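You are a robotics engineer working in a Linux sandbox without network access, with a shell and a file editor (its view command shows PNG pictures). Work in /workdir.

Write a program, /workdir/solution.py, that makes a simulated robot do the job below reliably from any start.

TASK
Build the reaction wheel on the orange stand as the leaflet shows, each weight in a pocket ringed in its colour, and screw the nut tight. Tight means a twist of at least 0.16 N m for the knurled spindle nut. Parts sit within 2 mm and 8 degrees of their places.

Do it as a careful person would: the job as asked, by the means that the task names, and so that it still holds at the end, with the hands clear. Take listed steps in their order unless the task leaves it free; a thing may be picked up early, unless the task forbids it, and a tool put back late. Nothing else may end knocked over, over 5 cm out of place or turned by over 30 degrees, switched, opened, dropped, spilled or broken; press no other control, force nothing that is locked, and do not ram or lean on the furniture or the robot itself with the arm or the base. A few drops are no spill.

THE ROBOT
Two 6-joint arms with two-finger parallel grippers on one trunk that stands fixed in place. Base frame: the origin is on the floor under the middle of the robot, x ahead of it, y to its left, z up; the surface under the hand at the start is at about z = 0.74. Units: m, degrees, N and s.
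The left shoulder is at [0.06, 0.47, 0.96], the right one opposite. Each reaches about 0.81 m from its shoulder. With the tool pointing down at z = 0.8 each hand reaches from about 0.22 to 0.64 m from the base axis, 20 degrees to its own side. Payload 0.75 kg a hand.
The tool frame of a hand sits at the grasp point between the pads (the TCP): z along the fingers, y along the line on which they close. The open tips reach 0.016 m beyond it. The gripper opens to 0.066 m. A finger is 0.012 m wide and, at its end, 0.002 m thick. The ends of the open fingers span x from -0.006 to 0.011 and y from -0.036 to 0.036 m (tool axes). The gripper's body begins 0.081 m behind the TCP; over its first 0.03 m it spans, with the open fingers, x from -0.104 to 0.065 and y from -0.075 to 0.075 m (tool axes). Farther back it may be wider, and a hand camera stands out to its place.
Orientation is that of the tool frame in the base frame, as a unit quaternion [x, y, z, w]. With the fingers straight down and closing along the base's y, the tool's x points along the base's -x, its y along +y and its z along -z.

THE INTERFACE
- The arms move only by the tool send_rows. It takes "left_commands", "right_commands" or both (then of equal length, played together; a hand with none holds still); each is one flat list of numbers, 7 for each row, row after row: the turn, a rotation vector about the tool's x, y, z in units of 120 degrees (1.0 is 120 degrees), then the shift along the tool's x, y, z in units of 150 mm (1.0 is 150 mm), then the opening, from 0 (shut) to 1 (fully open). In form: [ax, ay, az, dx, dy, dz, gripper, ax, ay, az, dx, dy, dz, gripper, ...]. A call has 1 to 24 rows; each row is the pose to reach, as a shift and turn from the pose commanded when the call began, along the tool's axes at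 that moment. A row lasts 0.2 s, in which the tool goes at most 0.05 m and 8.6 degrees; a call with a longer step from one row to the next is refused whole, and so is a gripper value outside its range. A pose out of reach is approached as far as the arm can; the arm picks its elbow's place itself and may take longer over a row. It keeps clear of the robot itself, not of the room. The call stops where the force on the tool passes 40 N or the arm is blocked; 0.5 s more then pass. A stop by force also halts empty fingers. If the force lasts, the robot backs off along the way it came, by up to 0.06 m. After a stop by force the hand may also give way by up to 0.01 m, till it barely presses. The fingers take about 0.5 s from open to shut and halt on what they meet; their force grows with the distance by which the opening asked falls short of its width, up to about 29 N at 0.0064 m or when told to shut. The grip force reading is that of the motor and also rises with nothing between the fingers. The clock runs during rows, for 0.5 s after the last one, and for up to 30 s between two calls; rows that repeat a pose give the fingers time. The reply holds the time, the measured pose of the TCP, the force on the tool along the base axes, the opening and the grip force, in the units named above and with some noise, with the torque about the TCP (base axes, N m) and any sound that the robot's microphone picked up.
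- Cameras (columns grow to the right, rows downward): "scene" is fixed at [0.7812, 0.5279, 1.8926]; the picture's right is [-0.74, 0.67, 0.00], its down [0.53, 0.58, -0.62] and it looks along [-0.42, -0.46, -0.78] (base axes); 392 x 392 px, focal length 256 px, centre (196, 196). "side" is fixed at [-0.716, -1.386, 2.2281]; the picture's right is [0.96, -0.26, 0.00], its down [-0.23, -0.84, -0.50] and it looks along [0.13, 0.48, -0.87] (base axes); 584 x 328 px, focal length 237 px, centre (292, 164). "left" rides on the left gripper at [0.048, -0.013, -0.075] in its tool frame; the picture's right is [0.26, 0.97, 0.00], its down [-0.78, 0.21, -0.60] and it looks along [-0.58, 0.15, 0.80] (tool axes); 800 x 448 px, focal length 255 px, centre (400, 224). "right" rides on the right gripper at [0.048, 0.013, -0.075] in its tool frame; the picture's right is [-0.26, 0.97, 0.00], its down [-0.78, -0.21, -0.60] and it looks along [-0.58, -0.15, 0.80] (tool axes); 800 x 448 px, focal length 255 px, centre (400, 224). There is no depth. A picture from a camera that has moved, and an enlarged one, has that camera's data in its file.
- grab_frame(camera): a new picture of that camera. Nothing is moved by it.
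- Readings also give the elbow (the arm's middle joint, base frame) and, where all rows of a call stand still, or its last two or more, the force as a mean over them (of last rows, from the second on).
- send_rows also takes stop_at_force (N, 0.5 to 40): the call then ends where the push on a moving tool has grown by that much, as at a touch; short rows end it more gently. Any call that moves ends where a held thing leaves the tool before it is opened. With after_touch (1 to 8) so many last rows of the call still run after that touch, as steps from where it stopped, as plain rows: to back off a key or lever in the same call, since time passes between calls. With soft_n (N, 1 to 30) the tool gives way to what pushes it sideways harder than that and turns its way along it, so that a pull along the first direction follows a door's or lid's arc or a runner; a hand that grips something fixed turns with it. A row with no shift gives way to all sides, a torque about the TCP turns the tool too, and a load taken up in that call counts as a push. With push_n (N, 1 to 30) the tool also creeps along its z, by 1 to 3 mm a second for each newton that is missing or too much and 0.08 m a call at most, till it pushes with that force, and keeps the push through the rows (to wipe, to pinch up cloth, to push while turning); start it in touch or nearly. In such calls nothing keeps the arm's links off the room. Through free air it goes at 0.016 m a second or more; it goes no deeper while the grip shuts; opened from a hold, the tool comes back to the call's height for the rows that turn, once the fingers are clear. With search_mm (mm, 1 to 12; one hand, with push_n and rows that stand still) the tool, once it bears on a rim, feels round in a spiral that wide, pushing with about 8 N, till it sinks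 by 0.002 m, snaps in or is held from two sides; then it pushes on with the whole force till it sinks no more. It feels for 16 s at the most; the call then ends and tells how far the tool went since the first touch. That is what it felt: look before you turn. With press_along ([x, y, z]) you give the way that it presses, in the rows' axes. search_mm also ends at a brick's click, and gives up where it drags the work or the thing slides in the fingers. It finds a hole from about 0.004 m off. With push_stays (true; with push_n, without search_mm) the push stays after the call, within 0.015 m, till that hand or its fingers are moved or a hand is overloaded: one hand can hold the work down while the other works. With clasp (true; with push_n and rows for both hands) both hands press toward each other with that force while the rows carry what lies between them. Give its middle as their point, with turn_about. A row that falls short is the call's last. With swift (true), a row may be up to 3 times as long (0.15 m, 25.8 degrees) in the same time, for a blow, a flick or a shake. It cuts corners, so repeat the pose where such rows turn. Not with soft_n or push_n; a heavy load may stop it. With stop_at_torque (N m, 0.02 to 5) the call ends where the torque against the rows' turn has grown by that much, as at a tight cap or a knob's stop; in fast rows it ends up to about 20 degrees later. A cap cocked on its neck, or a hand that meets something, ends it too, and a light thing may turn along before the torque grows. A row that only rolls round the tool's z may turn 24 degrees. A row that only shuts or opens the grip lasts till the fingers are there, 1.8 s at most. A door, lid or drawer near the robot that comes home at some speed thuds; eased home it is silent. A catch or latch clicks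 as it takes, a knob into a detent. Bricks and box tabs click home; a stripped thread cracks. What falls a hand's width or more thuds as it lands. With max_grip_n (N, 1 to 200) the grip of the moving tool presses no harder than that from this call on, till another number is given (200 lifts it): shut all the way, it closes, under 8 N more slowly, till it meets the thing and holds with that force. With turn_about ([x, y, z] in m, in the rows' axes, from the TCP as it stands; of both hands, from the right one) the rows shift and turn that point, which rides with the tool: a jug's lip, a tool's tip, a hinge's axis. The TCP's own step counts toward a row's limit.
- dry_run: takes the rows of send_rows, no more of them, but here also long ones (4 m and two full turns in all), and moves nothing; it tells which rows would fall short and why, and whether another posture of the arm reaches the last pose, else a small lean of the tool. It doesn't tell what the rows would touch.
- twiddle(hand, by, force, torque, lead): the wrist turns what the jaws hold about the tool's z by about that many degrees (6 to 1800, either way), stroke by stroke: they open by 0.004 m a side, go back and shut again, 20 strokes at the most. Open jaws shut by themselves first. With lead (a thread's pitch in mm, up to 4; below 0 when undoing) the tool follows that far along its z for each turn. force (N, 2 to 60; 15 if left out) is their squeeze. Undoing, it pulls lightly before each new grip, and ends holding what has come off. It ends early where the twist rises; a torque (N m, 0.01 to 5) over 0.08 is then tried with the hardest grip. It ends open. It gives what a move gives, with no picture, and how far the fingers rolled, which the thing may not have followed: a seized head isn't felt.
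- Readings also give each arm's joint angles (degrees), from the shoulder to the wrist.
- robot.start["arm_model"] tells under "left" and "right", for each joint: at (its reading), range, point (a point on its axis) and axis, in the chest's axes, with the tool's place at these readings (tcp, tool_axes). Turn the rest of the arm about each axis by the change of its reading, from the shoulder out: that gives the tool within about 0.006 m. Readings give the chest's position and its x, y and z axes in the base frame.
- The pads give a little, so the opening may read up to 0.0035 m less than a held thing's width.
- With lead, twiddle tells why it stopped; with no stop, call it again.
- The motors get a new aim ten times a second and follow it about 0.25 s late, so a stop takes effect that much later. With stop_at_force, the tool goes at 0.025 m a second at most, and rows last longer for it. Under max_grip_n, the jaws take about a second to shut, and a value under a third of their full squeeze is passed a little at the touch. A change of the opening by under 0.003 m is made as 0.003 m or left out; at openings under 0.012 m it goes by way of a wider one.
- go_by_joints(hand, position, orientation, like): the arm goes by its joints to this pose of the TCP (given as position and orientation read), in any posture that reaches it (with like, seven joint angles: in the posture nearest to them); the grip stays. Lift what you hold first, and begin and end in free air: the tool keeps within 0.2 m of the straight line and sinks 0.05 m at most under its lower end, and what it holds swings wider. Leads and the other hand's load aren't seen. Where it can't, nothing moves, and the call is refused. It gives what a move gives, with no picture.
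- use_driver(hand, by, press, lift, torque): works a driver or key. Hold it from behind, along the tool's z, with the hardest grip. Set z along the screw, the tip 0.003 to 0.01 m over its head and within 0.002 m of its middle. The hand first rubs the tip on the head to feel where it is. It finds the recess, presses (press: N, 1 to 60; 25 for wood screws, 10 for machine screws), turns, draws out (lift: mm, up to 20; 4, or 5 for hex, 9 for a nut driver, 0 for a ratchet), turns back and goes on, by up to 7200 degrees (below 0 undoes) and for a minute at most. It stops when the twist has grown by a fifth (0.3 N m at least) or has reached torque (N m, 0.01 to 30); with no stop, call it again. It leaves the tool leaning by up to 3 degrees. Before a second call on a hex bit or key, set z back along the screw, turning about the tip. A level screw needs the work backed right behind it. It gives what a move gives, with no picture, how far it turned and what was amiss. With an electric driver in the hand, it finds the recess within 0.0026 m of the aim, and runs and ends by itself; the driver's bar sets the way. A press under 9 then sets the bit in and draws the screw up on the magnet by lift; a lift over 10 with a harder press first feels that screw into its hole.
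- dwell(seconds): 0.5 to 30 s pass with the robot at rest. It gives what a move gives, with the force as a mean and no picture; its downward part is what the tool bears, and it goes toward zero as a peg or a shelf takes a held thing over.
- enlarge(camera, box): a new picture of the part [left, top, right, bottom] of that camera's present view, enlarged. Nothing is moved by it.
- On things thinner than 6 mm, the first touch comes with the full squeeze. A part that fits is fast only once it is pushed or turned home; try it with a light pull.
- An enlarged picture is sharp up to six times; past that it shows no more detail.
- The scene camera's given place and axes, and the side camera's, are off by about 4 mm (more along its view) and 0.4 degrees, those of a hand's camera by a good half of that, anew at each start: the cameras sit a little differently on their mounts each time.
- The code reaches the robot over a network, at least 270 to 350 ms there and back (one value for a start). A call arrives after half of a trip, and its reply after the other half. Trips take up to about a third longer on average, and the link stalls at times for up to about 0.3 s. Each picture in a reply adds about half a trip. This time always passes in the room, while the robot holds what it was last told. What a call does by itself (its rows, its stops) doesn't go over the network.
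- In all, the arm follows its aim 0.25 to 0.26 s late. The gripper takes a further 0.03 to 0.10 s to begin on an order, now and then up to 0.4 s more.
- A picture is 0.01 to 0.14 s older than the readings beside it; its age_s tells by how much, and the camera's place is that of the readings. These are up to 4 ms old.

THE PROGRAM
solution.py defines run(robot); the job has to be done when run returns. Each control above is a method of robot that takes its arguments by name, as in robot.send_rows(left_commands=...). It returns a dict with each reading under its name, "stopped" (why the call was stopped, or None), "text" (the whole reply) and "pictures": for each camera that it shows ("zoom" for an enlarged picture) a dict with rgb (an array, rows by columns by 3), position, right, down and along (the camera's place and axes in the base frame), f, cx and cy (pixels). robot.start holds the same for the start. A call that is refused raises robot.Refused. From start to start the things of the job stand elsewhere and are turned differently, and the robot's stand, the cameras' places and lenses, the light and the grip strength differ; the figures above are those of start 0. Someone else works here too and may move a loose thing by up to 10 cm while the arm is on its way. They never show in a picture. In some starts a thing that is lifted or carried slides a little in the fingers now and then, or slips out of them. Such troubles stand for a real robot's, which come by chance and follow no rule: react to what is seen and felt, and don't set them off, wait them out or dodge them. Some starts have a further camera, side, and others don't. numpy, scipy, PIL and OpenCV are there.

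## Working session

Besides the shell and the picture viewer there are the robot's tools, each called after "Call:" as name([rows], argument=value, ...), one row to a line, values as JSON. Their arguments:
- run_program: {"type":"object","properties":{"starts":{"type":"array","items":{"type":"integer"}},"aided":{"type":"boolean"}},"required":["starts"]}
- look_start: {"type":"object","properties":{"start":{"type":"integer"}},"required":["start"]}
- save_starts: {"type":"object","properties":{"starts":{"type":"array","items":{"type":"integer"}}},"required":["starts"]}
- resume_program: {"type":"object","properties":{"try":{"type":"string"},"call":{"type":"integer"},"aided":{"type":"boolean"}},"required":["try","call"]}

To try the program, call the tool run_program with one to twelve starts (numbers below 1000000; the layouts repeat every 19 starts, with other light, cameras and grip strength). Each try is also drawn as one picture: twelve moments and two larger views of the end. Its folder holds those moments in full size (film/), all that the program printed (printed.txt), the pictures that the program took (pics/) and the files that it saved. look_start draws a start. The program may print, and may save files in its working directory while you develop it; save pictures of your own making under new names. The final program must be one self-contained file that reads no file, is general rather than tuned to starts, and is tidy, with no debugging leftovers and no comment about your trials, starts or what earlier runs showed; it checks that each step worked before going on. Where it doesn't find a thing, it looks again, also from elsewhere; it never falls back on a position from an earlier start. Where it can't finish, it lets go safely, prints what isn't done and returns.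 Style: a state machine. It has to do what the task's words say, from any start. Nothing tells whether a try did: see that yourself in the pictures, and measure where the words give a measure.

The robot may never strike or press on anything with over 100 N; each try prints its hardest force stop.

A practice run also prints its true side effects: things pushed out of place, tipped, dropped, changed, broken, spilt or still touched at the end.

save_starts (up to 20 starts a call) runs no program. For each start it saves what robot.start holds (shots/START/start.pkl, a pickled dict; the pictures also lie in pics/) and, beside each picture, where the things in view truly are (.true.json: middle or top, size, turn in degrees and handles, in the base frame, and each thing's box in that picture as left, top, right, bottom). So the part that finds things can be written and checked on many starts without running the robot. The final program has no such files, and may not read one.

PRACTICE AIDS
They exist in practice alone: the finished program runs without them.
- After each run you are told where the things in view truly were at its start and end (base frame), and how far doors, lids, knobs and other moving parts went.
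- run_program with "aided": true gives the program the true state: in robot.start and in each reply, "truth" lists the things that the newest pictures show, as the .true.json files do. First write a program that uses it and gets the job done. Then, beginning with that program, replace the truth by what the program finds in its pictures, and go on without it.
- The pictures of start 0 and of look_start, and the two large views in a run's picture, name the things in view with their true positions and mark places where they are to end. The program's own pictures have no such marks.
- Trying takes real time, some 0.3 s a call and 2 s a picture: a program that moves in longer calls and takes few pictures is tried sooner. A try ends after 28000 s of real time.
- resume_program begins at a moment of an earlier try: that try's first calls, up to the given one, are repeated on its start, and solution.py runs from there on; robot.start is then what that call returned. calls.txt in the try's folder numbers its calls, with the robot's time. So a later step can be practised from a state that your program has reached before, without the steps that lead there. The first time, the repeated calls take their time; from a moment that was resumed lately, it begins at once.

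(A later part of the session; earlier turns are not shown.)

```bash
cd /workdir && cat src/b_vision.py
```

```text
# ---------------------------------------------------------------- shapes

# How the picture changes across an edge, from outside to inside (ANY: in whatever way).
ANY, LIGHT, DARK, WARM = np.array([[0, 0, 0], [.58, .58, .58], [-.58, -.58, -.58], [.82, -.41, -.41]])
WHOLE, NEAR, FAR = 0, 1, -1

# Sizes in mm. A finger's corners are x, y from the pad outward, z.
PLATE = np.array([55.0, 65.0, 10.0])
BLADE = np.array([[8, 0, 16], [8, 2.5, 16], [-1.3, 0, 16], [-1.3, 2.5, 16], [19.5, 0, -38], [19.5, 25.5, -38],
                  [-26, 6, -56], [-26, 24, -56]])
KNUCKLE = np.array([[x, y, z] for x, z in ((22, -42), (28, -49), (27, -62), (19, -70), (-15, -70), (-15, -55))
                    for y in (3, 23)])


def ring_of(count, start=0.0):
    angles = start + np.arange(count) * 2 * math.pi / count
    return np.c_[np.cos(angles), np.sin(angles), np.zeros(count)]


POCKETS = 37 * MM * ring_of(8)


def circle(eye, radius, height, cue=ANY, half=WHOLE, at=(0, 0), count=32):
    """Edge points of a level circle (sizes in mm), with their tangents, outward directions and cues."""
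    out = ring_of(count, 0.1)
    points = (np.array([at[0], at[1], height]) + radius * out) * MM
    facing = ((eye - points) * out).sum(1) / norm(eye - points)
    keep = facing * half > 0.02 if half else np.ones(count, bool)
    return np.c_[points, np.cross(Z, out), out, np.tile(cue, (count, 1))][keep]


def line(start, end, out, cue, count):
    points = np.linspace(start, end, count) * MM
    along = (points[-1] - points[0]) / norm(points[-1] - points[0])
    return np.c_[points, np.tile(np.r_[along, out, cue], (count, 1))]


def flanks(eye, radius, low, high, cue=ANY, count=5):
    """The two straight outlines of an upright cylinder."""
    distance = norm(eye[:2]) / MM
    if distance < 2 * radius:
        return np.zeros((0, 12))
    outs = [turn(Z * sign * math.acos(radius / distance)) @ np.r_[eye[:2] / MM / distance, 0] for sign in (1, -1)]
    return np.vstack([line(radius * out + low * Z, radius * out + high * Z, out, cue, count) for out in outs])


def stand_edges(eye):
    edges = [circle(eye, 25, 38, -WARM, FAR), flanks(eye, 25, 26, 35, -WARM, 3)]
    for out in ring_of(4):
        middle, along = out * PLATE, np.cross(Z, out) * PLATE * 0.9
        level = 0 if (eye / MM - middle) @ out > 0 else PLATE[2] - 0.4
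        edges.append(line(middle - along + level * Z, middle + along + level * Z, out, WARM, 24))
    return edges + [circle(eye, 3.4, 11, -WARM, FAR, (48 * a, 58 * b), 10) for a in (1, -1) for b in (1, -1)]


def spacer_edges(eye):
    return [circle(eye, 13, 9.7, half=FAR), circle(eye, 13, 0.3, half=NEAR), flanks(eye, 13, 2, 8, count=3),
            circle(eye, 6.5, 10, half=NEAR, count=20)]


def wheel_edges(eye):
    if eye[2] < 0:
        return [circle(eye, 49.8, 0.3, count=64), circle(eye, 49.8, 11.7, half=NEAR, count=16), circle(eye, 6.4, 0, DARK, count=10)]
    rings = [circle(eye, radius, 12, cue, at=pocket / MM, count=14)
             for pocket in POCKETS for radius, cue in ((10.4, LIGHT), (7.4, DARK))]
    return rings + [circle(eye, 49.8, 11.7, DARK, FAR), circle(eye, 49.8, 0.3, DARK, NEAR)]


def cap_edges(eye):
    face = [circle(eye, 6.2, 20)] if eye[2] > 20 * MM else []
    return face + [circle(eye, 7, 19.2, half=NEAR), flanks(eye, 7, 11, 17, count=3)]


def weight_edges(eye):
    face = [circle(eye, 6.2, 0)] if eye[2] < 0 else []
    return face + cap_edges(eye) + [circle(eye, 7, 0.8, half=NEAR), flanks(eye, 7, 3, 9, count=3)]


def disc_edges(eye):
    if eye[2] < 0:
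        return [circle(eye, 39, 0, count=64), circle(eye, 4.5, 0, count=12)]
    return [circle(eye, 39, 3, count=64), circle(eye, 12.85, 12.9, count=20), circle(eye, 13, 3, half=NEAR, count=16),
            circle(eye, 4.5, 13, count=12)]


def nut_edges(eye):
    if eye[2] < 0:
        return [circle(eye, 14.72, 4.1, count=48), circle(eye, 14.72, 15, half=NEAR, count=48),
                flanks(eye, 15, 6, 13, count=3), circle(eye, 9, 0), circle(eye, 5.1, 0, count=20)]
    boss = [circle(eye, 9, 0, half=NEAR)] if eye[2] < 0.3 * norm(eye[:2]) else []
    return boss + [circle(eye, 14.72, 15, count=48), circle(eye, 14.72, 4.1, half=NEAR, count=48),
                   flanks(eye, 15, 6, 13, count=3), circle(eye, 4.33, 15, count=20)]


def fingertip_edges(eye):
    """Outline of the tips of the open fingers, in the tool's frame."""
    return [line(np.multiply(start, [1, sign, 1]), np.multiply(end, [1, sign, 1]), out, DARK, 8)
            for sign in (1, -1) for start, end, out in (([7.4, 33.05, 15.7], [0, 32.95, 15.45], Z),
                                                        ([-2.6, 33.4, 11.7], [-10.4, 35.55, -10.25], -X),
                                                        ([9.1, 37, 12.6], [14, 47.05, -11.2], X))]


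def fingers(gap):
    """The corners of the blades and knuckles of both fingers, in the tool's frame."""
    return [(piece * MM + gap / 2 * Y) * [1, sign, 1] for piece in (BLADE, KNUCKLE) for sign in (1, -1)]


# ---------------------------------------------------------------- pictures

class View:
    """A picture with the pose of its camera and a mask of what the fingers leave free."""

    def __init__(self, picture, camera, balance=1.0):
        self.rgb = picture['rgb'].astype(np.float32) * np.float32(balance)
        self.f, self.middle = picture['f'], np.array([picture['cx'], picture['cy']])
        self.camera, self.blurs = camera, {}
        self.free = np.zeros(self.rgb.shape[:2], np.float32)
        self.free[2:-2, 2:-2] = 1

    def project(self, points):
        local = (points - self.camera[:3, 3]) @ self.camera[:3, :3]
        return self.middle + self.f * local[..., :2] / np.maximum(local[..., 2:], 0.005)

    def scale(self, point):
        """Pixels per metre at a point."""
        return self.f / max((point - self.camera[:3, 3]) @ self.camera[:3, 2], 0.02)

    def point_at(self, pixel, height):
        """The point that a pixel shows at some height over the table."""
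        ray = self.camera[:3, :3] @ np.r_[(pixel - self.middle) / self.f, 1]
        return self.camera[:3, 3] + ray * (TABLE + height - self.camera[2, 3]) / min(ray[2], -0.01)

    def hide(self, points):
        hull = cv2.convexHull(np.clip(self.project(points), -5000, 5000).astype(np.int32))
        cv2.fillConvexPoly(self.free, hull, 0)

    def hide_fingers(self, tool, gap):
        for corners in fingers(gap):
            self.hide(apply(tool, np.vstack([corners + 0.8 * MM * d for d in (X, -X, Y, -Y, Z)])))

    def sample(self, image, pixels):
        grid = (pixels.reshape(-1, pixels.shape[-2], 2) - 0.5).astype(np.float32)
        values = cv2.remap(image, grid[..., 0], grid[..., 1], cv2.INTER_LINEAR)
        return values.reshape(pixels.shape[:-1] + image.shape[2:])

    def sees(self, points):
        return self.sample(self.free, self.project(points)) > 0.99

    def blurred(self, pixels):
        if pixels not in self.blurs:
            self.blurs[pixels] = cv2.GaussianBlur(self.rgb, (0, 0), pixels)
        return self.blurs[pixels]

    def copy(self, rgb=None):
        """The same view with a mask of its own, or with other pixels."""
        other = copy.copy(self)
        other.free = self.free.copy()
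        if rgb is not None:
            other.rgb, other.blurs = rgb, {}
        return other


def outline(view, shape, T):
    """Points, tangents and cues of a shape's edges; the tangents run clockwise round it in the picture."""
    eye = apply(inv(T), view.camera[:3, 3])
    points, tangents, outward, cues = np.split(np.vstack(shape(eye)), 4, axis=1)
    return points, tangents * np.sign((np.cross(tangents, outward) * (eye - points)).sum(1))[:, None], cues


def trace(view, points, tangents):
    """Pixels of edge points with their outward normals."""
    pixels = view.project(points)
    along = view.project(points + 0.1 * MM * tangents) - pixels
    return pixels, np.stack([along[..., 1], -along[..., 0]], -1) / (norm(along)[..., None] + 1e-9)


def contrast(change, cues):
    return np.where(cues.any(-1), (change * cues).sum(-1), norm(change))


def match_scores(view, shape, poses, spacing):
    """How well the edges of a shape suit the picture at each of many poses, which lie about `spacing` apart."""
    poses = np.array(poses)
    middle = poses[len(poses) // 2]
    points, tangents, cues = outline(view, shape, middle)
    blur = max(round(0.5 * spacing * view.scale(middle[:3, 3]), 1), 0.7)
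    image, axes = view.blurred(blur), poses[:, :3, :3].transpose(0, 2, 1)
    pixels, normals = trace(view, points @ axes + poses[:, None, :3, 3], tangents @ axes)
    strength = contrast(view.sample(image, pixels - blur * normals) - view.sample(image, pixels + blur * normals), cues)
    free = view.sample(view.free, pixels)
    return (free * strength / (np.abs(strength) + 25)).sum(1) / (free.sum(1) + 0.2 * len(points))


def best_match(view, shape, poses, spacing):
    return poses[np.argmax(match_scores(view, shape, poses, spacing))]


Fit = namedtuple('Fit', 'pose quality seen support information')


def fit(view, shape, T, freedom, reach):
    """Lays a shape on the picture's edges, which lie within `reach` of pose T.

    `freedom` is how far it may turn and shift in its own axes. The quality is the share of its visible
    outline that lies on an edge, the support is the number of such points.
    """
    start, scale = T, view.scale(T[:3, 3])
    grain = max(1.0, 0.12 * MM * scale)
    image = view.blurred(round(0.6 * grain, 1))
    prior = 1 / np.maximum(freedom, 1e-6) ** 2
    for span in np.geomspace(max(reach * scale, 2 * grain), 2 * grain, 4):
        points, tangents, cues = outline(view, shape, T)
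        pixels, normals = trace(view, apply(T, points), tangents @ T[:3, :3].T)
        offsets = np.arange(-span - 1.5 * grain, span + 1.6 * grain, grain / 2)
        across = pixels[:, None] + offsets[:, None] * normals[:, None]
        profile = sum(view.sample(image, across + k * grain * normals[:, None, ::-1] * [1, -1]) for k in (-1, 0, 1)) / 3
        strength, offsets = contrast(profile[:, :-4] - profile[:, 4:], cues[:, None]), offsets[2:-2]
        before, here, after = strength[:, :-2], strength[:, 1:-1], strength[:, 2:]
        merit = (np.where((here >= before) & (here >= after) & (here > 7), here / (np.abs(here) + 30), 0)
                 * np.exp(-(offsets[1:-1] / span) ** 2))
        index = np.arange(len(points)), merit.argmax(1)
        bend = np.minimum(before - 2 * here + after, -1e-6)[index]
        found = pixels + normals * (offsets[1:-1][index[1]] + grain / 4 * (before - after)[index] / bend)[:, None]
        visible = view.sample(view.free, pixels) > 0.99
        usable = visible & (merit[index] > 0)
        for _ in range(4):
            miss, *nudged = [((view.project(apply(T @ step(d), points)) - found) * normals).sum(1)
                             for d in np.vstack([np.zeros(6), 1e-6 * np.eye(6)])]
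            slopes = (np.array(nudged) - miss) / 1e-6
            weighted = slopes * usable / (1 + (4 * miss / span) ** 2) / (0.7 * grain) ** 2
            information = weighted @ slopes.T
            T = T @ step(-np.linalg.solve(information + np.diag(prior), weighted @ miss + prior * step_between(start, T)))
    agreeing = usable & (np.abs(miss) < max(0.8, 0.3 * MM * scale))
    return Fit(T, agreeing.sum() / max(visible.sum(), 8), visible.mean(), agreeing.sum(), information)


def shifts(T, reach, spacing, axes=(X, Y)):
    """Poses on a grid round T, shifted along its own axes."""
    steps = np.arange(-round(reach / spacing), round(reach / spacing) + 1) * spacing
    return [T @ pose(np.array(amounts) @ np.array(axes)) for amounts in itertools.product(steps, repeat=len(axes))]


def leeway(tilt=0.0, spin=0.0, across=0.0, rise=0.0):
    """Freedom for a fit, from degrees and mm."""
    return np.array([tilt * DEG, tilt * DEG, spin * DEG, across * MM, across * MM, rise * MM])


# ---------------------------------------------------------------- colours

MAT, RED, ORANGE, YELLOW, GREEN, BLUE, GREY, BLACK = range(8)
HUES = np.array([178, 0, -40, -72, -150, 135]) * DEG
MAT_COLOUR = np.array([0.59, 1.0, 0.98])


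def white_balance(picture):
    """Gains that give the table's mat, the commonest cool colour in a picture, its true hue."""
    pixels = picture['rgb'][::4, ::4].reshape(-1, 3).astype(float)
    cool = pixels[(pixels[:, 1] > 1.25 * pixels[:, 0]) & (pixels[:, 2] > 0.7 * pixels[:, 1]) & (pixels[:, 1] > 50)]
    return MAT_COLOUR / np.median(cool / cool[:, 1:2], axis=0) if len(cool) > 100 else np.ones(3)


def colours(view):
    """The colour of each pixel, by name."""
    rgb = view.blurred(0.7)
    log = np.log(rgb + 3)
    chroma = log[..., 0] - log[..., 1] + 1j * (log[..., 2] - log[..., 1])
    names = np.abs(wrap(np.angle(chroma)[..., None] - HUES)).argmin(-1).astype(np.uint8)
    names[np.abs(chroma) < 0.25] = GREY
    light = rgb.max(-1)
    usual = np.percentile(light[view.free > 0], 60)
    names[light < np.where(names == GREY, 0.6, 0.3) * usual] = BLACK
    return names


def colours_at(view, names, points):
    """The colours that points have in the picture; -1 where they are out of sight."""
    pixels = view.project(points).astype(int)
    column, row = (np.clip(pixels[..., k], 0, names.shape[1 - k] - 1) for k in (0, 1))
    return np.where(view.free[row, column] > 0, names[row, column].astype(int), -1)
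```

```bash
cd /workdir && cat src/c_arm.py
```

```text
# ---------------------------------------------------------------- one arm with its camera

OPEN = 0.066
FEEL = 4.0
PITCH, ROLL = np.eye(6)[[1, 5]]
# The soft joints come to rest short of their command: by LAG when sinking, the shoulder by CLIMB more when rising.
LAG, CLIMB = np.array([0, 0.2, 0.2, -0.1, -0.3, 0.1]) * DEG, -1.7 * DEG
# The joints that steer in fine motion, and how far a command must lead them before they move.
STEER, FRICTION, TRIM = [0, 4], np.array([0.1, 0.2]) * DEG, np.array([0.6, 1.3]) * DEG
BRAKE, LAST_BIT = 0.5 * DEG, 7 * MM
# How far the true arm may be from the read one: in its joints, at its foot and at its hand.
DOUBT = np.r_[0.02, 0.015, 0.015, 0.04, 0.03, 0.05, leeway(0.5, 0.1, 3, 5), leeway(0.3, 0.3, 1, 1)]


class Slipped(Exception):
    """The part has left the fingers."""


class Blocked(Exception):
    """The arm could not follow its rows."""


def camera_of(picture):
    axes = np.array([picture['right'], picture['down'], picture['along']]).T
    return pose(picture['position'], Rotation.from_matrix(axes).as_matrix())


def endwise(held):
    """Whether a part lies in the hand with its axis from finger to finger."""
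    return abs(held[1, 2]) > 0.5


def span(kind, held):
    """How far a held part keeps the fingers apart."""
    return kind.face if endwise(held) else kind.width


class Arm:
    """Keeps track of the joint angles commanded, and of how the true arm differs from its readings."""

    def __init__(self, robot, side):
        self.robot, self.side, self.reading = robot, side, robot.start
        picture = robot.start['pictures'][side]
        self.given_mount = self.mount = inv(self.read_pose) @ camera_of(picture)
        self.balance = white_balance(picture)
        self.errors, self.sightings = np.zeros(len(DOUBT)), []
        self.lag, self.command = LAG.copy(), self.joints + LAG
        self.opening, self.holding, self.held = OPEN, None, np.eye(4)

    def read(self, name):
        return np.array(self.reading[f'{self.side}_{name}'])

    @property
    def read_pose(self):
        return pose(self.read('position'), Rotation.from_quat(self.read('orientation')).as_matrix())

    @property
    def joints(self):
        return inverse(shifted(self.read_pose, -SHOULDER[self.side]))

    @property
    def pose(self):
        return self.pose_at(self.joints)

    @property
    def push(self):
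        """Upward force on the tool, with the joints' friction in it."""
        return self.read('ft_force')[2]

    def pose_at(self, joints, errors=None):
        """The true pose of the tool at these readings."""
        errors = self.errors if errors is None else errors
        return shifted(step(errors[6:12]) @ forward(joints + errors[:6])[0] @ step(errors[12:]), SHOULDER[self.side])

    def joints_for(self, T):
        own = inv(step(self.errors[6:12])) @ shifted(T, -SHOULDER[self.side]) @ inv(step(self.errors[12:]))
        return inverse(own) - self.errors[:6]

    def ease(self, T):
        """How far the elbow stays from being stretched at pose T; negative if the arm cannot go there."""
        q = self.joints_for(T) / DEG
        fits = abs(q[0]) < 150 and -60 < q[1] < 98 and q[2] < 165 and abs(q[3]) < 165 and 14 < q[4] < 118 and abs(q[5]) < 165
        return (q[2] - 28) * DEG if fits else -1.0

    def play(self, path, opening=None, **options):
        """Runs through a list of joint commands."""
        self.opening = self.opening if opening is None else opening
        for begin in range(0, len(path), 20):
            origin, rows = forward(self.command)[0], []
            for joints in path[begin:begin + 20]:
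                move = step_between(origin, forward(joints)[0])
                rows += [*move[:3] / (120 * DEG), *move[3:] / 0.15, min(self.opening / OPEN, 1.0)]
            self.reading = self.robot.send_rows(**{f'{self.side}_commands': [float(v) for v in rows]}, **options)
            self.command = self.joints + self.lag if self.reading['stopped'] else joints
            if self.holding and not self.grips(self.holding):
                raise Slipped
            if self.reading['stopped']:
                raise Blocked(self.reading['stopped'])

    def grips(self, kind):
        return self.read('finger_gap') > span(kind, self.held) - 4 * MM

    def set_fingers(self, opening, **options):
        if opening:
            self.holding = None
        self.play([self.command] * 4, opening, **options)

    def move(self, T, pace=0.03, opening=None):
        """Goes straight to a pose, `pace` metres a row."""
        start, goal = self.command - self.lag, self.joints_for(T)
        climb = PITCH * CLIMB * (goal[1] < self.joints[1] - 0.5 * DEG)
        for count in itertools.count(max(1, math.ceil(norm(T[:3, 3] - self.pose_at(start)[:3, 3]) / pace))):
            path = [q + self.lag + climb * min(1, (k + 1) / 3) for k, q in enumerate(route(start, goal, count))]
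            path.append(goal + self.lag + climb)
            poses = [forward(q)[0] for q in [self.command] + path]
            steps = np.array([step_between(*pair) for pair in zip(poses, poses[1:])])
            if norm(steps[:, :3]).max() < 7.5 * DEG and norm(steps[:, 3:]).max() < 0.047:
                return self.play(path, opening)

    def rise(self):
        """Lifts the hand to where it can turn freely, which is higher if it leans far."""
        T = raised(self.pose, 0.22 if leans_far(self.pose) else 0.15)
        if T[2, 3] > self.pose[2, 3] + 0.01:
            self.move(T, 0.02)

    def look(self, point=None, size=0.0):
        """A picture from the hand, enlarged round a point so that it shows `size` metres from top to bottom."""
        if point is None:
            picture = self.robot.grab_frame(camera=self.side)['pictures'][self.side]
        else:
            whole = View(self.robot.start['pictures'][self.side], self.pose @ self.mount)
            frame = np.array(whole.free.shape[::-1])
            box = frame * np.clip(size * whole.scale(point) / frame[1], 1 / 6, 1)
            corner = np.clip(whole.project(point) - box / 2, 0, frame - box)
            edges = [int(round(v)) for v in (*corner, *(corner + box))]
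            picture = self.robot.enlarge(camera=self.side, box=edges)['pictures']['zoom']
        axes = (camera_of(picture) @ inv(self.given_mount))[:3, :3]
        joints = inverse(pose(self.read('position') - SHOULDER[self.side], axes))
        tool = self.pose_at(joints)
        view = View(picture, tool @ self.mount, self.balance)
        view.joints, view.tool = joints, tool
        view.hide_fingers(tool, self.read('finger_gap') + 3.4 * MM * bool(self.holding))
        return view

    def find_mount(self):
        """Places the camera on the hand by where it sees the tips of the open fingers."""
        view = self.look(apply(self.pose, 0.008 * Z), 0.055)
        view.free[2:-2, 2:-2] = 1
        rough = best_match(view, fingertip_edges, shifts(view.tool, 7.5 * MM, 1.5 * MM, (X, Y, Z)), 1.5 * MM)
        tips = fit(view, fingertip_edges, rough, leeway(0, 0, 5, 5), 1.5 * MM)
        if tips.quality > 0.7:
            self.mount = inv(tips.pose) @ view.camera
        return tips.quality > 0.7

    def calibrate(self, view, sighting, stand, stand_known):
        """Adds a sighting of the stand and solves for the arm's errors; returns the stand's pose."""
        spread = np.linalg.inv(sighting.information + np.eye(6)) + np.diag(leeway(0.08, 0.08, 0.25, 0.25) ** 2)
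        self.sightings.append((view.joints, inv(view.tool) @ sighting.pose, np.linalg.cholesky(np.linalg.inv(spread)).T))
        doubt = np.r_[DOUBT, 0.1, 0.02, 0.02]
        if stand_known:
            doubt[9:11], doubt[18:] = 0.02, 1e-6

        def misses(x):
            moved = stand @ step(np.r_[0, 0, x[18:], 0])
            return np.concatenate([weight @ step_between(self.pose_at(joints, x[:18]) @ seen, moved)
                                   for joints, seen, weight in self.sightings] + [x / doubt])

        x = least_squares(misses, np.r_[self.errors, 0, 0, 0], loss='soft_l1', f_scale=2, x_scale=doubt, max_nfev=20).x
        self.errors = x[:18]
        return stand @ step(np.r_[0, 0, x[18:], 0])


class Servo:
    """Fine motion of one point of the tool: the shoulder lowers it, the base and the wrist steer it sideways.

    It begins by sinking onto pose T in free air, to learn the shoulder's lag there.
    """

    def __init__(self, arm, T, point):
        arm.move(T, 0.006)
        arm.lag[1] = (arm.command - arm.joints)[1]
        self.arm, self.axes, self.point = arm, T[:3, :3], point
        self.level, self.free_pushes, self.trim = self.place[2], [arm.push], np.zeros(2)

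    @property
    def place(self):
        return apply(self.arm.pose, self.point)

    @property
    def load(self):
        """The force with which the point bears on something."""
        return self.arm.push - np.median(self.free_pushes)

    @property
    def sways(self):
        """How each joint moves the point."""
        T, axes, places = forward(self.arm.joints)
        return np.cross(axes, apply(T, self.point) - places)

    def miss(self, target):
        """The sideways error that would be left after the shoulder alone had made the last bit of the way down."""
        drop, arc = np.clip(self.place[2] - target[2], 0, LAST_BIT), self.sways[1]
        return (target - self.place + drop * arc / arc[2])[:2]

    def joints_at(self, target, height):
        return self.arm.joints_for(pose(np.r_[target[:2], height] - self.axes @ self.point, self.axes))

    def nudge(self, target, sink, gain=0.3, sweep=0.0, wiggle=0.0):
        """One small step toward a target, with the shoulder commanded lower by `sink`, or held if that is None.

        The steering joints are trimmed by `gain` and helped over their friction. The wrist then swings the
        point through a spiral of radius `sweep`, and rolls to and fro by `wiggle`.
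        """
        self.level -= sink or 0.0
        height = np.clip(self.place[2], self.level - LAST_BIT, self.level + LAST_BIT)
        command = self.joints_at(target, np.clip(target[2], height - LAST_BIT, height))
        command[1] = self.joints_at(target, self.level)[1] - BRAKE * (sink is None)
        sways = self.sways[:, :2]
        wanted = np.linalg.solve(sways[STEER].T, self.miss(target))
        wanted *= np.abs(wanted) * norm(sways[STEER]) > 0.35 * MM
        self.trim = np.clip(self.trim + gain * wanted, -TRIM, TRIM)
        command[STEER] += self.trim + FRICTION * np.sign(wanted)
        path = [command + self.arm.lag]
        if sweep or wiggle:
            for phase in np.arange(1, 17) / 16 * math.pi:
                aside = sweep * math.sin(phase) * np.array([math.cos(5 * phase), math.sin(5 * phase)])
                path.append(path[0] + np.r_[0, 0, 0, np.linalg.solve(sways[3:5].T, aside), wiggle * math.sin(2 * phase)])
        self.arm.play(path)
        dev.step(self, target, sink, gain, sweep)  #dev

    def lower(self, target, tolerance):
        """Lowers the point onto a target, or till something bears it; it waits wherever it is out of line."""
        waits = 0
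        for _ in range(40):
            above = self.place[2] - target[2]
            if above < 0.8 * MM or self.load > 3.5:
                break
            if norm(self.miss(target)) > tolerance * (1 + (waits / 12) ** 2) + 0.3 * max(0.0, above - LAST_BIT):
                waits += 1
                self.nudge(target, None)
            else:
                self.nudge(target, np.clip(0.7 * above, 1.5 * MM, 3.5 * MM))
                if self.load < 2.5:
                    self.free_pushes.append(self.arm.push)

    def press(self, target, **options):
        """One step down, or up, toward bearing lightly on whatever is below."""
        self.nudge(target, np.clip(0.7 * MM * (FEEL - self.load), -2 * MM, 3 * MM), 0.3 * (self.load < 2), **options)
```

```bash
cd /workdir && cat src/d_bench.py
```

```text
# ---------------------------------------------------------------- the parts, and finding them

# rim: radii between which its top shows `colour`; width: where it is gripped; tips: height of the finger tips then.
Kind = namedtuple('Kind', 'name colour shape radius height rim face width tips reversible', defaults=[False])
STAND = Kind('stand', ORANGE, stand_edges, 0.085, 0.095, (0.030, 0.052), 0.010, 0, 0)
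SPACER = Kind('spacer', BLUE, spacer_edges, 0.013, 0.010, (0.008, 0.012), 0.010, 0.026, 0.002, True)
WHEEL = Kind('wheel', BLACK, wheel_edges, 0.050, 0.023, (0.010, 0.047), 0.012, 0.026, 0.0135)
DISC = Kind('clamp disc', GREY, disc_edges, 0.039, 0.013, (0.014, 0.036), 0.003, 0.026, 0.005)
NUT = Kind('nut', GREEN, nut_edges, 0.015, 0.015, (0.006, 0.013), 0.015, 0.030, 0.004)
WEIGHTS = {colour: Kind(f'{name} weight', colour, weight_edges, 0.007, 0.020, (0, 0.0045), 0.020, 0.014, 0.011, True)
           for colour, name in ((RED, 'red'), (GREY, 'steel'), (YELLOW, 'brass'))}
RINGS = (YELLOW, GREY, RED, GREY) * 2
FLAT = [WHEEL, DISC]
KINDS = [WHEEL, DISC, NUT, SPACER, *WEIGHTS.values()]

CELL = 1.5 * MM
GRID = np.stack(np.meshgrid(np.arange(0.18, 0.82, CELL), np.arange(-0.42, 0.58, CELL), [TABLE], indexing='ij'), -1)[:, :, 0]


def is_weight(kind):
    return kind.shape is weight_edges


def shades(kind):
    """The colours that a part may show: brass can look orange, and the wheel's underside grey."""
    return {YELLOW: (YELLOW, ORANGE), BLACK: (BLACK, GREY)}.get(kind.colour, kind.colour)


def round_share(mask, inner, outer):
    """For each cell, the share of a ring round it that the mask covers."""
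    steps = np.arange(-math.ceil(outer / CELL), math.ceil(outer / CELL) + 1) * CELL
    radii = np.hypot(*np.meshgrid(steps, steps))
    ring = ((radii >= inner) & (radii <= outer)).astype(np.float32)
    return cv2.filter2D(mask.astype(np.float32), -1, ring / ring.sum(), borderType=cv2.BORDER_CONSTANT)


def spots(plan, kind):
    """The places in a colour plan of the table that look like a kind of thing, the likeliest first."""
    inside = round_share(plan == kind.colour, *kind.rim)
    around = round_share(plan == MAT, kind.radius + 4 * MM, kind.radius + 14 * MM)
    alone = round_share(plan == kind.colour, kind.radius + 2 * MM, kind.radius + 8 * MM) < 0.36
    score = (inside + around) * (inside > (0.45 if kind.radius >= WHEEL.radius else 0.65)) * (around > 0.3) * alone
    places = []
    while score.max() > 0 and len(places) < 8:
        places.append(GRID[np.unravel_index(score.argmax(), score.shape)])
        score[norm(GRID - places[-1]) < kind.radius + 12 * MM] = 0
    return places


def spun(poses, angles):
    return [T @ pose(rotation=turn(Z * angle * DEG)) for T in poses for angle in angles]


def measure(view, kind, T, reach, freedom, angles=(0,), names=None):
    """Finds a thing within `reach` of pose T, or turned from it by one of the angles; first by colour, if named."""
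    spacing = max(reach / 5, 0.5 * MM)
    guide = view if names is None or kind is WHEEL else view.copy(np.dstack([names == kind.colour] * 3) * np.float32(60))
    T = best_match(guide, kind.shape, spun(shifts(T, reach, spacing, T[:2, :3]), angles), spacing)
    return fit(view, kind.shape, T, freedom, max(1.5 * spacing, 1.2 * MM))


def measure_among(view, kind, middles, attitudes, spacing, freedom):
    """Finds a part that has its middle near one of some points and its axes near one of some rotations."""
    own_colour, options = (colours(view) == kind.colour)[..., None], []
    guide = view if kind is WHEEL else view.copy(0.25 * view.rgb + np.float32(60) * own_colour)
    for axes in attitudes:
        poses = np.tile(pose(rotation=axes), (len(middles), 1, 1))
        poses[:, :3, 3] = middles - kind.height / 2 * axes[:, 2]
        scores = match_scores(guide, kind.shape, poses, spacing)
        options.append((scores.max(), poses[scores.argmax()]))
    sightings = []
    for _, T in sorted(options, key=lambda option: -option[0])[:3 + len(options) // 12]:
        rough = fit(view, kind.shape, T, freedom, 1.5 * spacing)
        sightings.append(fit(view, kind.shape, rough.pose, freedom, 1 * MM))
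    return max(sightings, key=lambda each: each.quality * min(each.seen, 0.8) - 0.2 * (Part(kind, each.pose).lowest < -8 * MM))


def measure_lying(view, kind, point):
    """Finds a part that lies on its side on the table, about on the line of sight to a point."""
    grid = shifts(pose(view.point_at(view.project(point), kind.radius)), 7.5 * MM, 1.5 * MM)
    attitudes = [turn(Z * heading * DEG) @ turn(Y * 90 * DEG) for heading in range(0, 180, 12)]
    freedom = np.array([10 * DEG, 0, 0, 1 * MM, 5 * MM, 5 * MM])
    return measure_among(view, kind, np.array(grid)[:, :3, 3], attitudes, 1.5 * MM, freedom)


def measure_wedged(view, kind, mouth):
    """Finds a weight that is stuck aslant in the mouth of a pocket."""
    grid = shifts(pose(mouth + 3.3 * MM * Z), 3 * MM, 1 * MM)
    attitudes = [turn(Z * heading * DEG) @ turn(Y * tilt * DEG) for tilt in (20, 35, 50, 65) for heading in range(0, 360, 10)]
    return measure_among(view, kind, np.array(grid)[:, :3, 3], attitudes, 1 * MM, leeway(10, 0, 1, 1))


def measure_tumbled(view, kind, point):
    """Finds a part that lies anyhow, at any height up to the spindle's tip, about on the line of sight to a point."""
    eye, spacing = view.camera[:3, 3], math.hypot(kind.radius, kind.height / 2) / 6
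    sight = (point - eye) / norm(point - eye)
    far, near = (max((TABLE + height - eye[2]) / sight[2], 0.06) for height in (0.004, TIP + 0.005))
    across = swing(Z, sight)
    grid = [T for distance in np.geomspace(near, far, 7) for T in shifts(pose(eye + distance * sight, across), 3 * spacing, spacing)]
    attitudes = [turn(Z * heading) @ turn(Y * tilt) @ turn(Z * spin * DEG)
                 for tilt in np.arange(0, 121 if kind.reversible else 181, 15) * DEG
                 for heading in np.linspace(0, 2 * math.pi, max(1, round(24 * math.sin(tilt))), endpoint=False)
                 for spin in (range(0, 45, 9) if kind is WHEEL and tilt < 2 else (0,))]
    middles, freedom = np.array(grid)[:, :3, 3], leeway(15, 10 * (kind is WHEEL), 20, 20)
    top, underside = ([axes for axes in attitudes if side * axes[:, 2] @ sight < 0.1] for side in (1, -1))
    if kind.reversible:
        return measure_among(view, kind, middles, top, spacing, freedom)
    sightings = [measure_among(view, kind, middles, side, spacing, freedom) for side in (top, underside)]
    for T in [T for seen in sightings for T in look_alikes(Part(kind, seen.pose), eye)]:
        rough = measure(view, kind, T, 6 * MM, freedom, range(0, 45, 3) if kind is WHEEL else (0,))
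        sightings.append(fit(view, kind.shape, rough.pose, freedom, 1.5 * MM))
    return max(sightings, key=lambda seen: seen.quality * seen.support * (Part(kind, seen.pose).lowest > -8 * MM))


def look_alikes(part, eye):
    """The other poses in which a round part shows the same outline: turned over, or half round the line of sight."""
    half_turn = pose(part.middle, turn(math.pi * (part.middle - eye) / norm(part.middle - eye))) @ pose(-part.middle)
    return part.reversed, half_turn @ part.pose, half_turn @ part.reversed


def ring_colours(view, names, T):
    """The colour of each ring of a wheel at pose T; None where it cannot be told."""
    seen = colours_at(view, names, apply(T, POCKETS[:, None] + 8.9 * MM * ring_of(24) + WHEEL.face * Z))
    votes = np.array([(seen == RED).sum(1), (seen == GREY).sum(1), np.isin(seen, (YELLOW, ORANGE)).sum(1)])
    return [(RED, GREY, YELLOW)[v.argmax()] if v.max() >= 6 else None for v in votes.T]


def yellow_first(view, names, T):
    """The wheel's pose with x through the yellow pockets, which is along its slotted bore."""
    rings = ring_colours(view, names, T)
    marks = [sum(rings[(start + k) % 8] == colour for k, colour in enumerate(RINGS))
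             for start in range(4)]
    return T @ pose(rotation=turn(Z * np.argmax(marks) * 45 * DEG)) if max(marks) >= 4 else None


def looks_empty(view, mouth):
    """Whether a picture shows nothing but the dark inside of a pocket."""
    points = mouth + np.vstack([radius * MM * ring_of(12) for radius in (2, 5)])
    return (colours_at(view, colours(view), points) == BLACK).mean() > 0.9


def find_parts(view, names):
    """The loose parts that stand on the table in a picture, as (kind, pose)."""
    found, plans = [], {}
    for kind in KINDS:
        if kind.face not in plans:
            plans[kind.face] = colours_at(view, names, GRID + kind.face * Z)
        for place in spots(plans[kind.face], kind):
            taken = any(norm(T[:3, 3] - place) < other.radius + kind.radius for other, T in found)
            if taken or norm(place - view.camera[:3, 3]) > 0.45:
                continue
            if kind is WHEEL:
                seen = measure(view, kind, pose(place), 10 * MM, leeway(0, 10, 5, 0), range(0, 45, 5))
                T = yellow_first(view, names, seen.pose)
            else:
                seen = measure(view, kind, pose(place), 10 * MM, leeway(0, 0, 5, 0), names=names)
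                T = seen.pose
            if T is not None and seen.quality > 0.6 and seen.seen > 0.7:
                if not is_weight(kind) or measure_lying(view, kind, place + kind.face * Z).quality < seen.quality + 0.05:
                    found.append((kind, T))
    return found


class Part:
    """A thing of some kind at a pose, which has its origin in the middle of the foot."""

    def __init__(self, kind, T):
        self.kind, self.pose = kind, T

    @property
    def place(self):
        return self.pose[:3, 3]

    @property
    def middle(self):
        return apply(self.pose, self.kind.height / 2 * Z)

    @property
    def flipped(self):
        """Its pose when the top is taken for the foot."""
        return self.pose @ pose(self.kind.height * Z, turn(Y * math.pi))

    @property
    def reversed(self):
        """Its pose when it is turned over with its rim left in place."""
        return self.pose @ pose(self.kind.face * Z, turn(Y * math.pi))

    @property
    def stray(self):
        """Whether it does anything but stand level on the table."""
        return tilt_of(self.pose) > 3 * DEG or self.place[2] > TABLE + 5 * MM

    @property
    def toppled(self):
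        return tilt_of(self.pose) > 25 * DEG

    @property
    def face_down(self):
        return self.pose[2, 2] < -0.3

    @property
    def lowest(self):
        """The height of its lowest point over the table."""
        rings = [(self.kind.radius, 0), (self.kind.radius, self.kind.face), (self.kind.width / 2, self.kind.height)]
        return min(apply(self.pose, radius * ring_of(16) + height * Z)[:, 2].min() for radius, height in rings) - TABLE

    def corners(self, margin=0.0):
        """Points round its foot and its top."""
        rim = (self.kind.radius + margin) * ring_of(16)
        return apply(self.pose, np.vstack([rim, rim + (self.kind.height + margin) * Z]))

    def posts(self):
        """Upright cylinders that enclose it, as (point on the axis, radius, height of the top over that point)."""
        if tilt_of(self.pose) > 5 * DEG:
            offsets = self.corners() - self.middle
            return [(self.middle, norm(offsets[:, :2]).max(), offsets[:, 2].max())]
        return [(self.place, self.kind.radius, self.kind.face), (self.place, self.kind.width / 2, self.kind.height)]

    def overlaps(self, other):
        return norm(self.middle - other.middle) < 0.8 * (self.kind.radius + other.kind.radius)

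    def shows(self, view, names, colour, heights=(1.0,)):
        """The share of it that has some colour in a picture, taken at these fractions of the height of its face."""
        ring = np.mean(self.kind.rim) * ring_of(12)
        points = apply(self.pose, np.array([ring + height * self.kind.face * Z for height in heights]))
        return np.isin(colours_at(view, names, points), colour).mean()


# ---------------------------------------------------------------- the bench

# Heights on the stand: the spindle's tip, and the seats of the parts.
TIP, SEAT = 0.095, {'spacer': 0.044, 'wheel': 0.054, 'clamp disc': 0.077, 'nut': 0.0905}
POCKET_FLOOR = 0.003
# Points on the front and the sides of the gripper's body.
BODY = MM * np.array([(x, y, z) for x in np.linspace(-104, 65, 12) for y in np.linspace(-75, 75, 11) for z in (-81, -110, -140)
                      if z == -81 or x in (-104, 65) or abs(y) == 75])


@functools.cache
def hand_points(opening):
    """Points on the fingers and under the gripper's body, with the room that each of them needs."""
    blades = [a + share * (b - a) for corners in fingers(opening)[:2] for a, b in itertools.product(corners[:4], corners)
              for share in (0, 0.06, 0.12, 0.25, 0.45, 0.7, 1)]
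    points = np.vstack([np.unique(np.round(blades, 3), axis=0), *fingers(opening)[2:], BODY])
    return points, np.interp(-points[:, 2], [-0.005, 0.081], [2 * MM, 8 * MM])


class Bench:
    """What is known of the table: the stand, the parts on it, the loose parts and the bare mat between them."""

    def __init__(self, stand):
        self.stand, self.mounted, self.loose = stand, [], []
        self.bare = np.zeros(GRID.shape[:2], bool)
        self.clutter = np.zeros(GRID.shape[:2])

    def on_spindle(self, height):
        return self.stand[:3, 3] + height * Z

    def knows(self, part):
        return any(other.kind is part.kind and part.overlaps(other) for other in self.loose + self.mounted)

    def note(self, view, is_real):
        """Brings the knowledge up to date with a picture. Parts that are new in it have to pass a test."""
        names, view = colours(view), view.copy()
        view.hide(Part(WHEEL, pose(self.on_spindle(0.057))).corners(1 * MM) if len(self.mounted) > 1
                  else Part(NUT, pose(self.on_spindle(0.040))).corners(8 * MM))
        strays = [part for part in self.loose if part.stray]
        found = [part for part in itertools.starmap(Part, find_parts(view, names))
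                 if not any(map(part.overlaps, strays)) and (self.knows(part) or is_real(part))]
        unchanged = [part for part in self.loose if part not in strays and not any(map(part.overlaps, found))
                     and part.shows(view, names, MAT) < 0.9]
        self.loose = strays + unchanged + found
        self.bare |= (colours_at(view, names, GRID) == MAT) & (norm(GRID - view.camera[:3, 3]) < 0.6)
        for place, radius in [(self.on_spindle(0), STAND.radius)] + [(part.place, part.kind.radius) for part in found]:
            self.bare |= norm(GRID - place) < radius + 0.012
        # Whatever else covers the mat, such as the leaflet, is taken for a steep hill.
        self.clutter = 1.8 * CELL * cv2.distanceTransform((~self.bare).astype(np.uint8), cv2.DIST_L2, 3)

    def mouths(self):
        """The mouths of the mounted wheel's pockets that hold no weight yet."""
        mouths = [mouth for wheel in self.mounted[1:2] for mouth in apply(wheel.pose, POCKETS + WHEEL.face * Z)]
        return [mouth for mouth in mouths if all(norm((part.place - mouth)[:2]) > 0.01 for part in self.mounted)]

    def patches(self, view, kind):
        """Points where a picture shows something like a part that nothing known accounts for, the likeliest first."""
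        names, view, blocked = colours(view), view.copy(), []
        for part in self.loose + [part for part in self.mounted if part.kind.colour == kind.colour]:
            view.hide(part.corners(1.5 * MM))
        low = SEAT['clamp disc' if self.mounted[1:] else 'spacer']
        view.hide(np.vstack([self.on_spindle(height) + 6 * MM * ring_of(8) for height in (low, TIP)]))
        for mouth in self.mouths():
            if looks_empty(view, mouth):
                view.hide(mouth + 11.5 * MM * ring_of(16))
            elif view.sees(mouth + 5 * MM * ring_of(6)).all() and norm(mouth - view.camera[:3, 3]) < 0.2:
                blocked.append(mouth)
        width = max(2, round(4.5 * MM * view.scale(view.point_at(view.middle, 0.03))))
        coloured = np.isin(names, shades(kind)) & (names != ORANGE)
        mask = cv2.morphologyEx(np.uint8(coloured * view.free), cv2.MORPH_OPEN,
                                cv2.getStructuringElement(cv2.MORPH_ELLIPSE, (width, width)))
        _, _, stats, pixels = cv2.connectedComponentsWithStats(mask)
        expected, options = math.pi * (kind.radius ** 2 + kind.height ** 2 / 16), []
        for area, pixel in zip(stats[1:, cv2.CC_STAT_AREA], pixels[1:]):
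            point = view.point_at(pixel, 0.03)
            oddness = abs(math.log(area / view.scale(point) ** 2 / expected))
            if oddness < 1.8 and norm(point - view.camera[:3, 3]) < 0.33:
                options.append((oddness, point))
        return [point for _, point in sorted(options, key=first)[:4]] + blocked * is_weight(kind)

    def identify(self, view, kind, point):
        """Takes in the part that an enlarged picture shows about a point, however it lies."""
        names, options = colours(view), [(measure_tumbled(view, kind, point), 0.8)]
        if is_weight(kind):
            options.append((measure_lying(view, kind, point), 0.7))
            options += [(measure_wedged(view, kind, mouth), 0.7) for mouth in self.mouths()
                        if norm(view.project(mouth) - view.project(point)) < 12 * MM * view.scale(mouth)]
        for seen, bar in sorted(options, key=lambda option: option[1] - option[0].quality):
            dev.show('stray', view, kind, seen, pose(point))  #dev
            if seen.quality < bar:
                break
            part = self.settled(view, names, Part(kind, seen.pose)) if seen.seen > 0.6 else None
            if part and not self.knows(part):
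                return self.loose.append(part)

    def settled(self, view, names, part):
        """A sighted part, made to rest on the table if it nearly does; None if its colour or its place belie it."""
        kind, heights = part.kind, (0.1, 0.3, 0.5, 0.7, 0.9)
        if part.shows(view, names, shades(kind), heights) < 0.3:
            return None
        if is_weight(kind) and part.shows(view, names, BLACK, heights) > (0.35 if kind.colour == GREY else 0.1):
            return None
        T = part.flipped if kind.reversible and part.pose[2, 2] < 0 else part.pose
        T = yellow_first(view, names, T) if kind is WHEEL and not part.toppled else T
        if T is None:
            return None
        part = Part(kind, levelled(T) if abs(T[2, 2]) > math.cos(4 * DEG) else T)
        height, sight = part.lowest, part.middle - view.camera[:3, 3]
        if height < 7 * MM:
            part.pose = shifted(part.pose, -height * sight / sight[2])
        borne = height < 0.025 or norm((part.middle - self.on_spindle(0))[:2]) < WHEEL.radius + kind.radius
        return part if borne and self.bare[self.cells(part.middle[None])].all() else None

    def cells(self, points):
        return tuple(np.clip((points - GRID[0, 0])[:, :2] / CELL, 0, np.array(self.bare.shape) - 1).astype(int).T)

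    def free_round(self, places):
        """The radius of bare, empty mat round each place."""
        to_clutter = CELL * cv2.distanceTransform(self.bare.astype(np.uint8), cv2.DIST_L2, 3)[self.cells(places)]
        to_parts = [norm((places - place)[:, :2]) - radius for part in self.loose for place, radius, _ in part.posts()]
        return np.min([to_clutter - 0.01, norm(places - self.on_spindle(0)) - STAND.radius, *to_parts], axis=0)

    def room(self, points, but=None, finished=False):
        """For each point, about how far it is from everything on the table, except one part."""
        stack = [(0.042, 0.040), (0.015, 0.044), (0.006, TIP)] + [(WHEEL.radius, 0.080), (0.015, 0.091)] * finished
        posts = [(self.on_spindle(0), radius, top) for radius, top in stack]
        posts += [post for part in self.loose + self.mounted if part is not but for post in part.posts()]
        places, radii, tops = (np.array(column) for column in zip(*posts))
        offsets = points[:, None] - places
        to_posts = np.maximum(norm(offsets[..., :2]) - radii, offsets[..., 2] - tops).min(1)
        to_plate = norm(np.maximum(np.abs(apply(inv(self.stand), points)) - PLATE * MM, 0))
        hill = self.clutter[self.cells(points)]
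        to_hill = np.where(hill > 5 * MM, 0.5 * (points[:, 2] - TABLE - hill), 1.0)
        return np.min([to_posts, to_plate, to_hill], axis=0)
```

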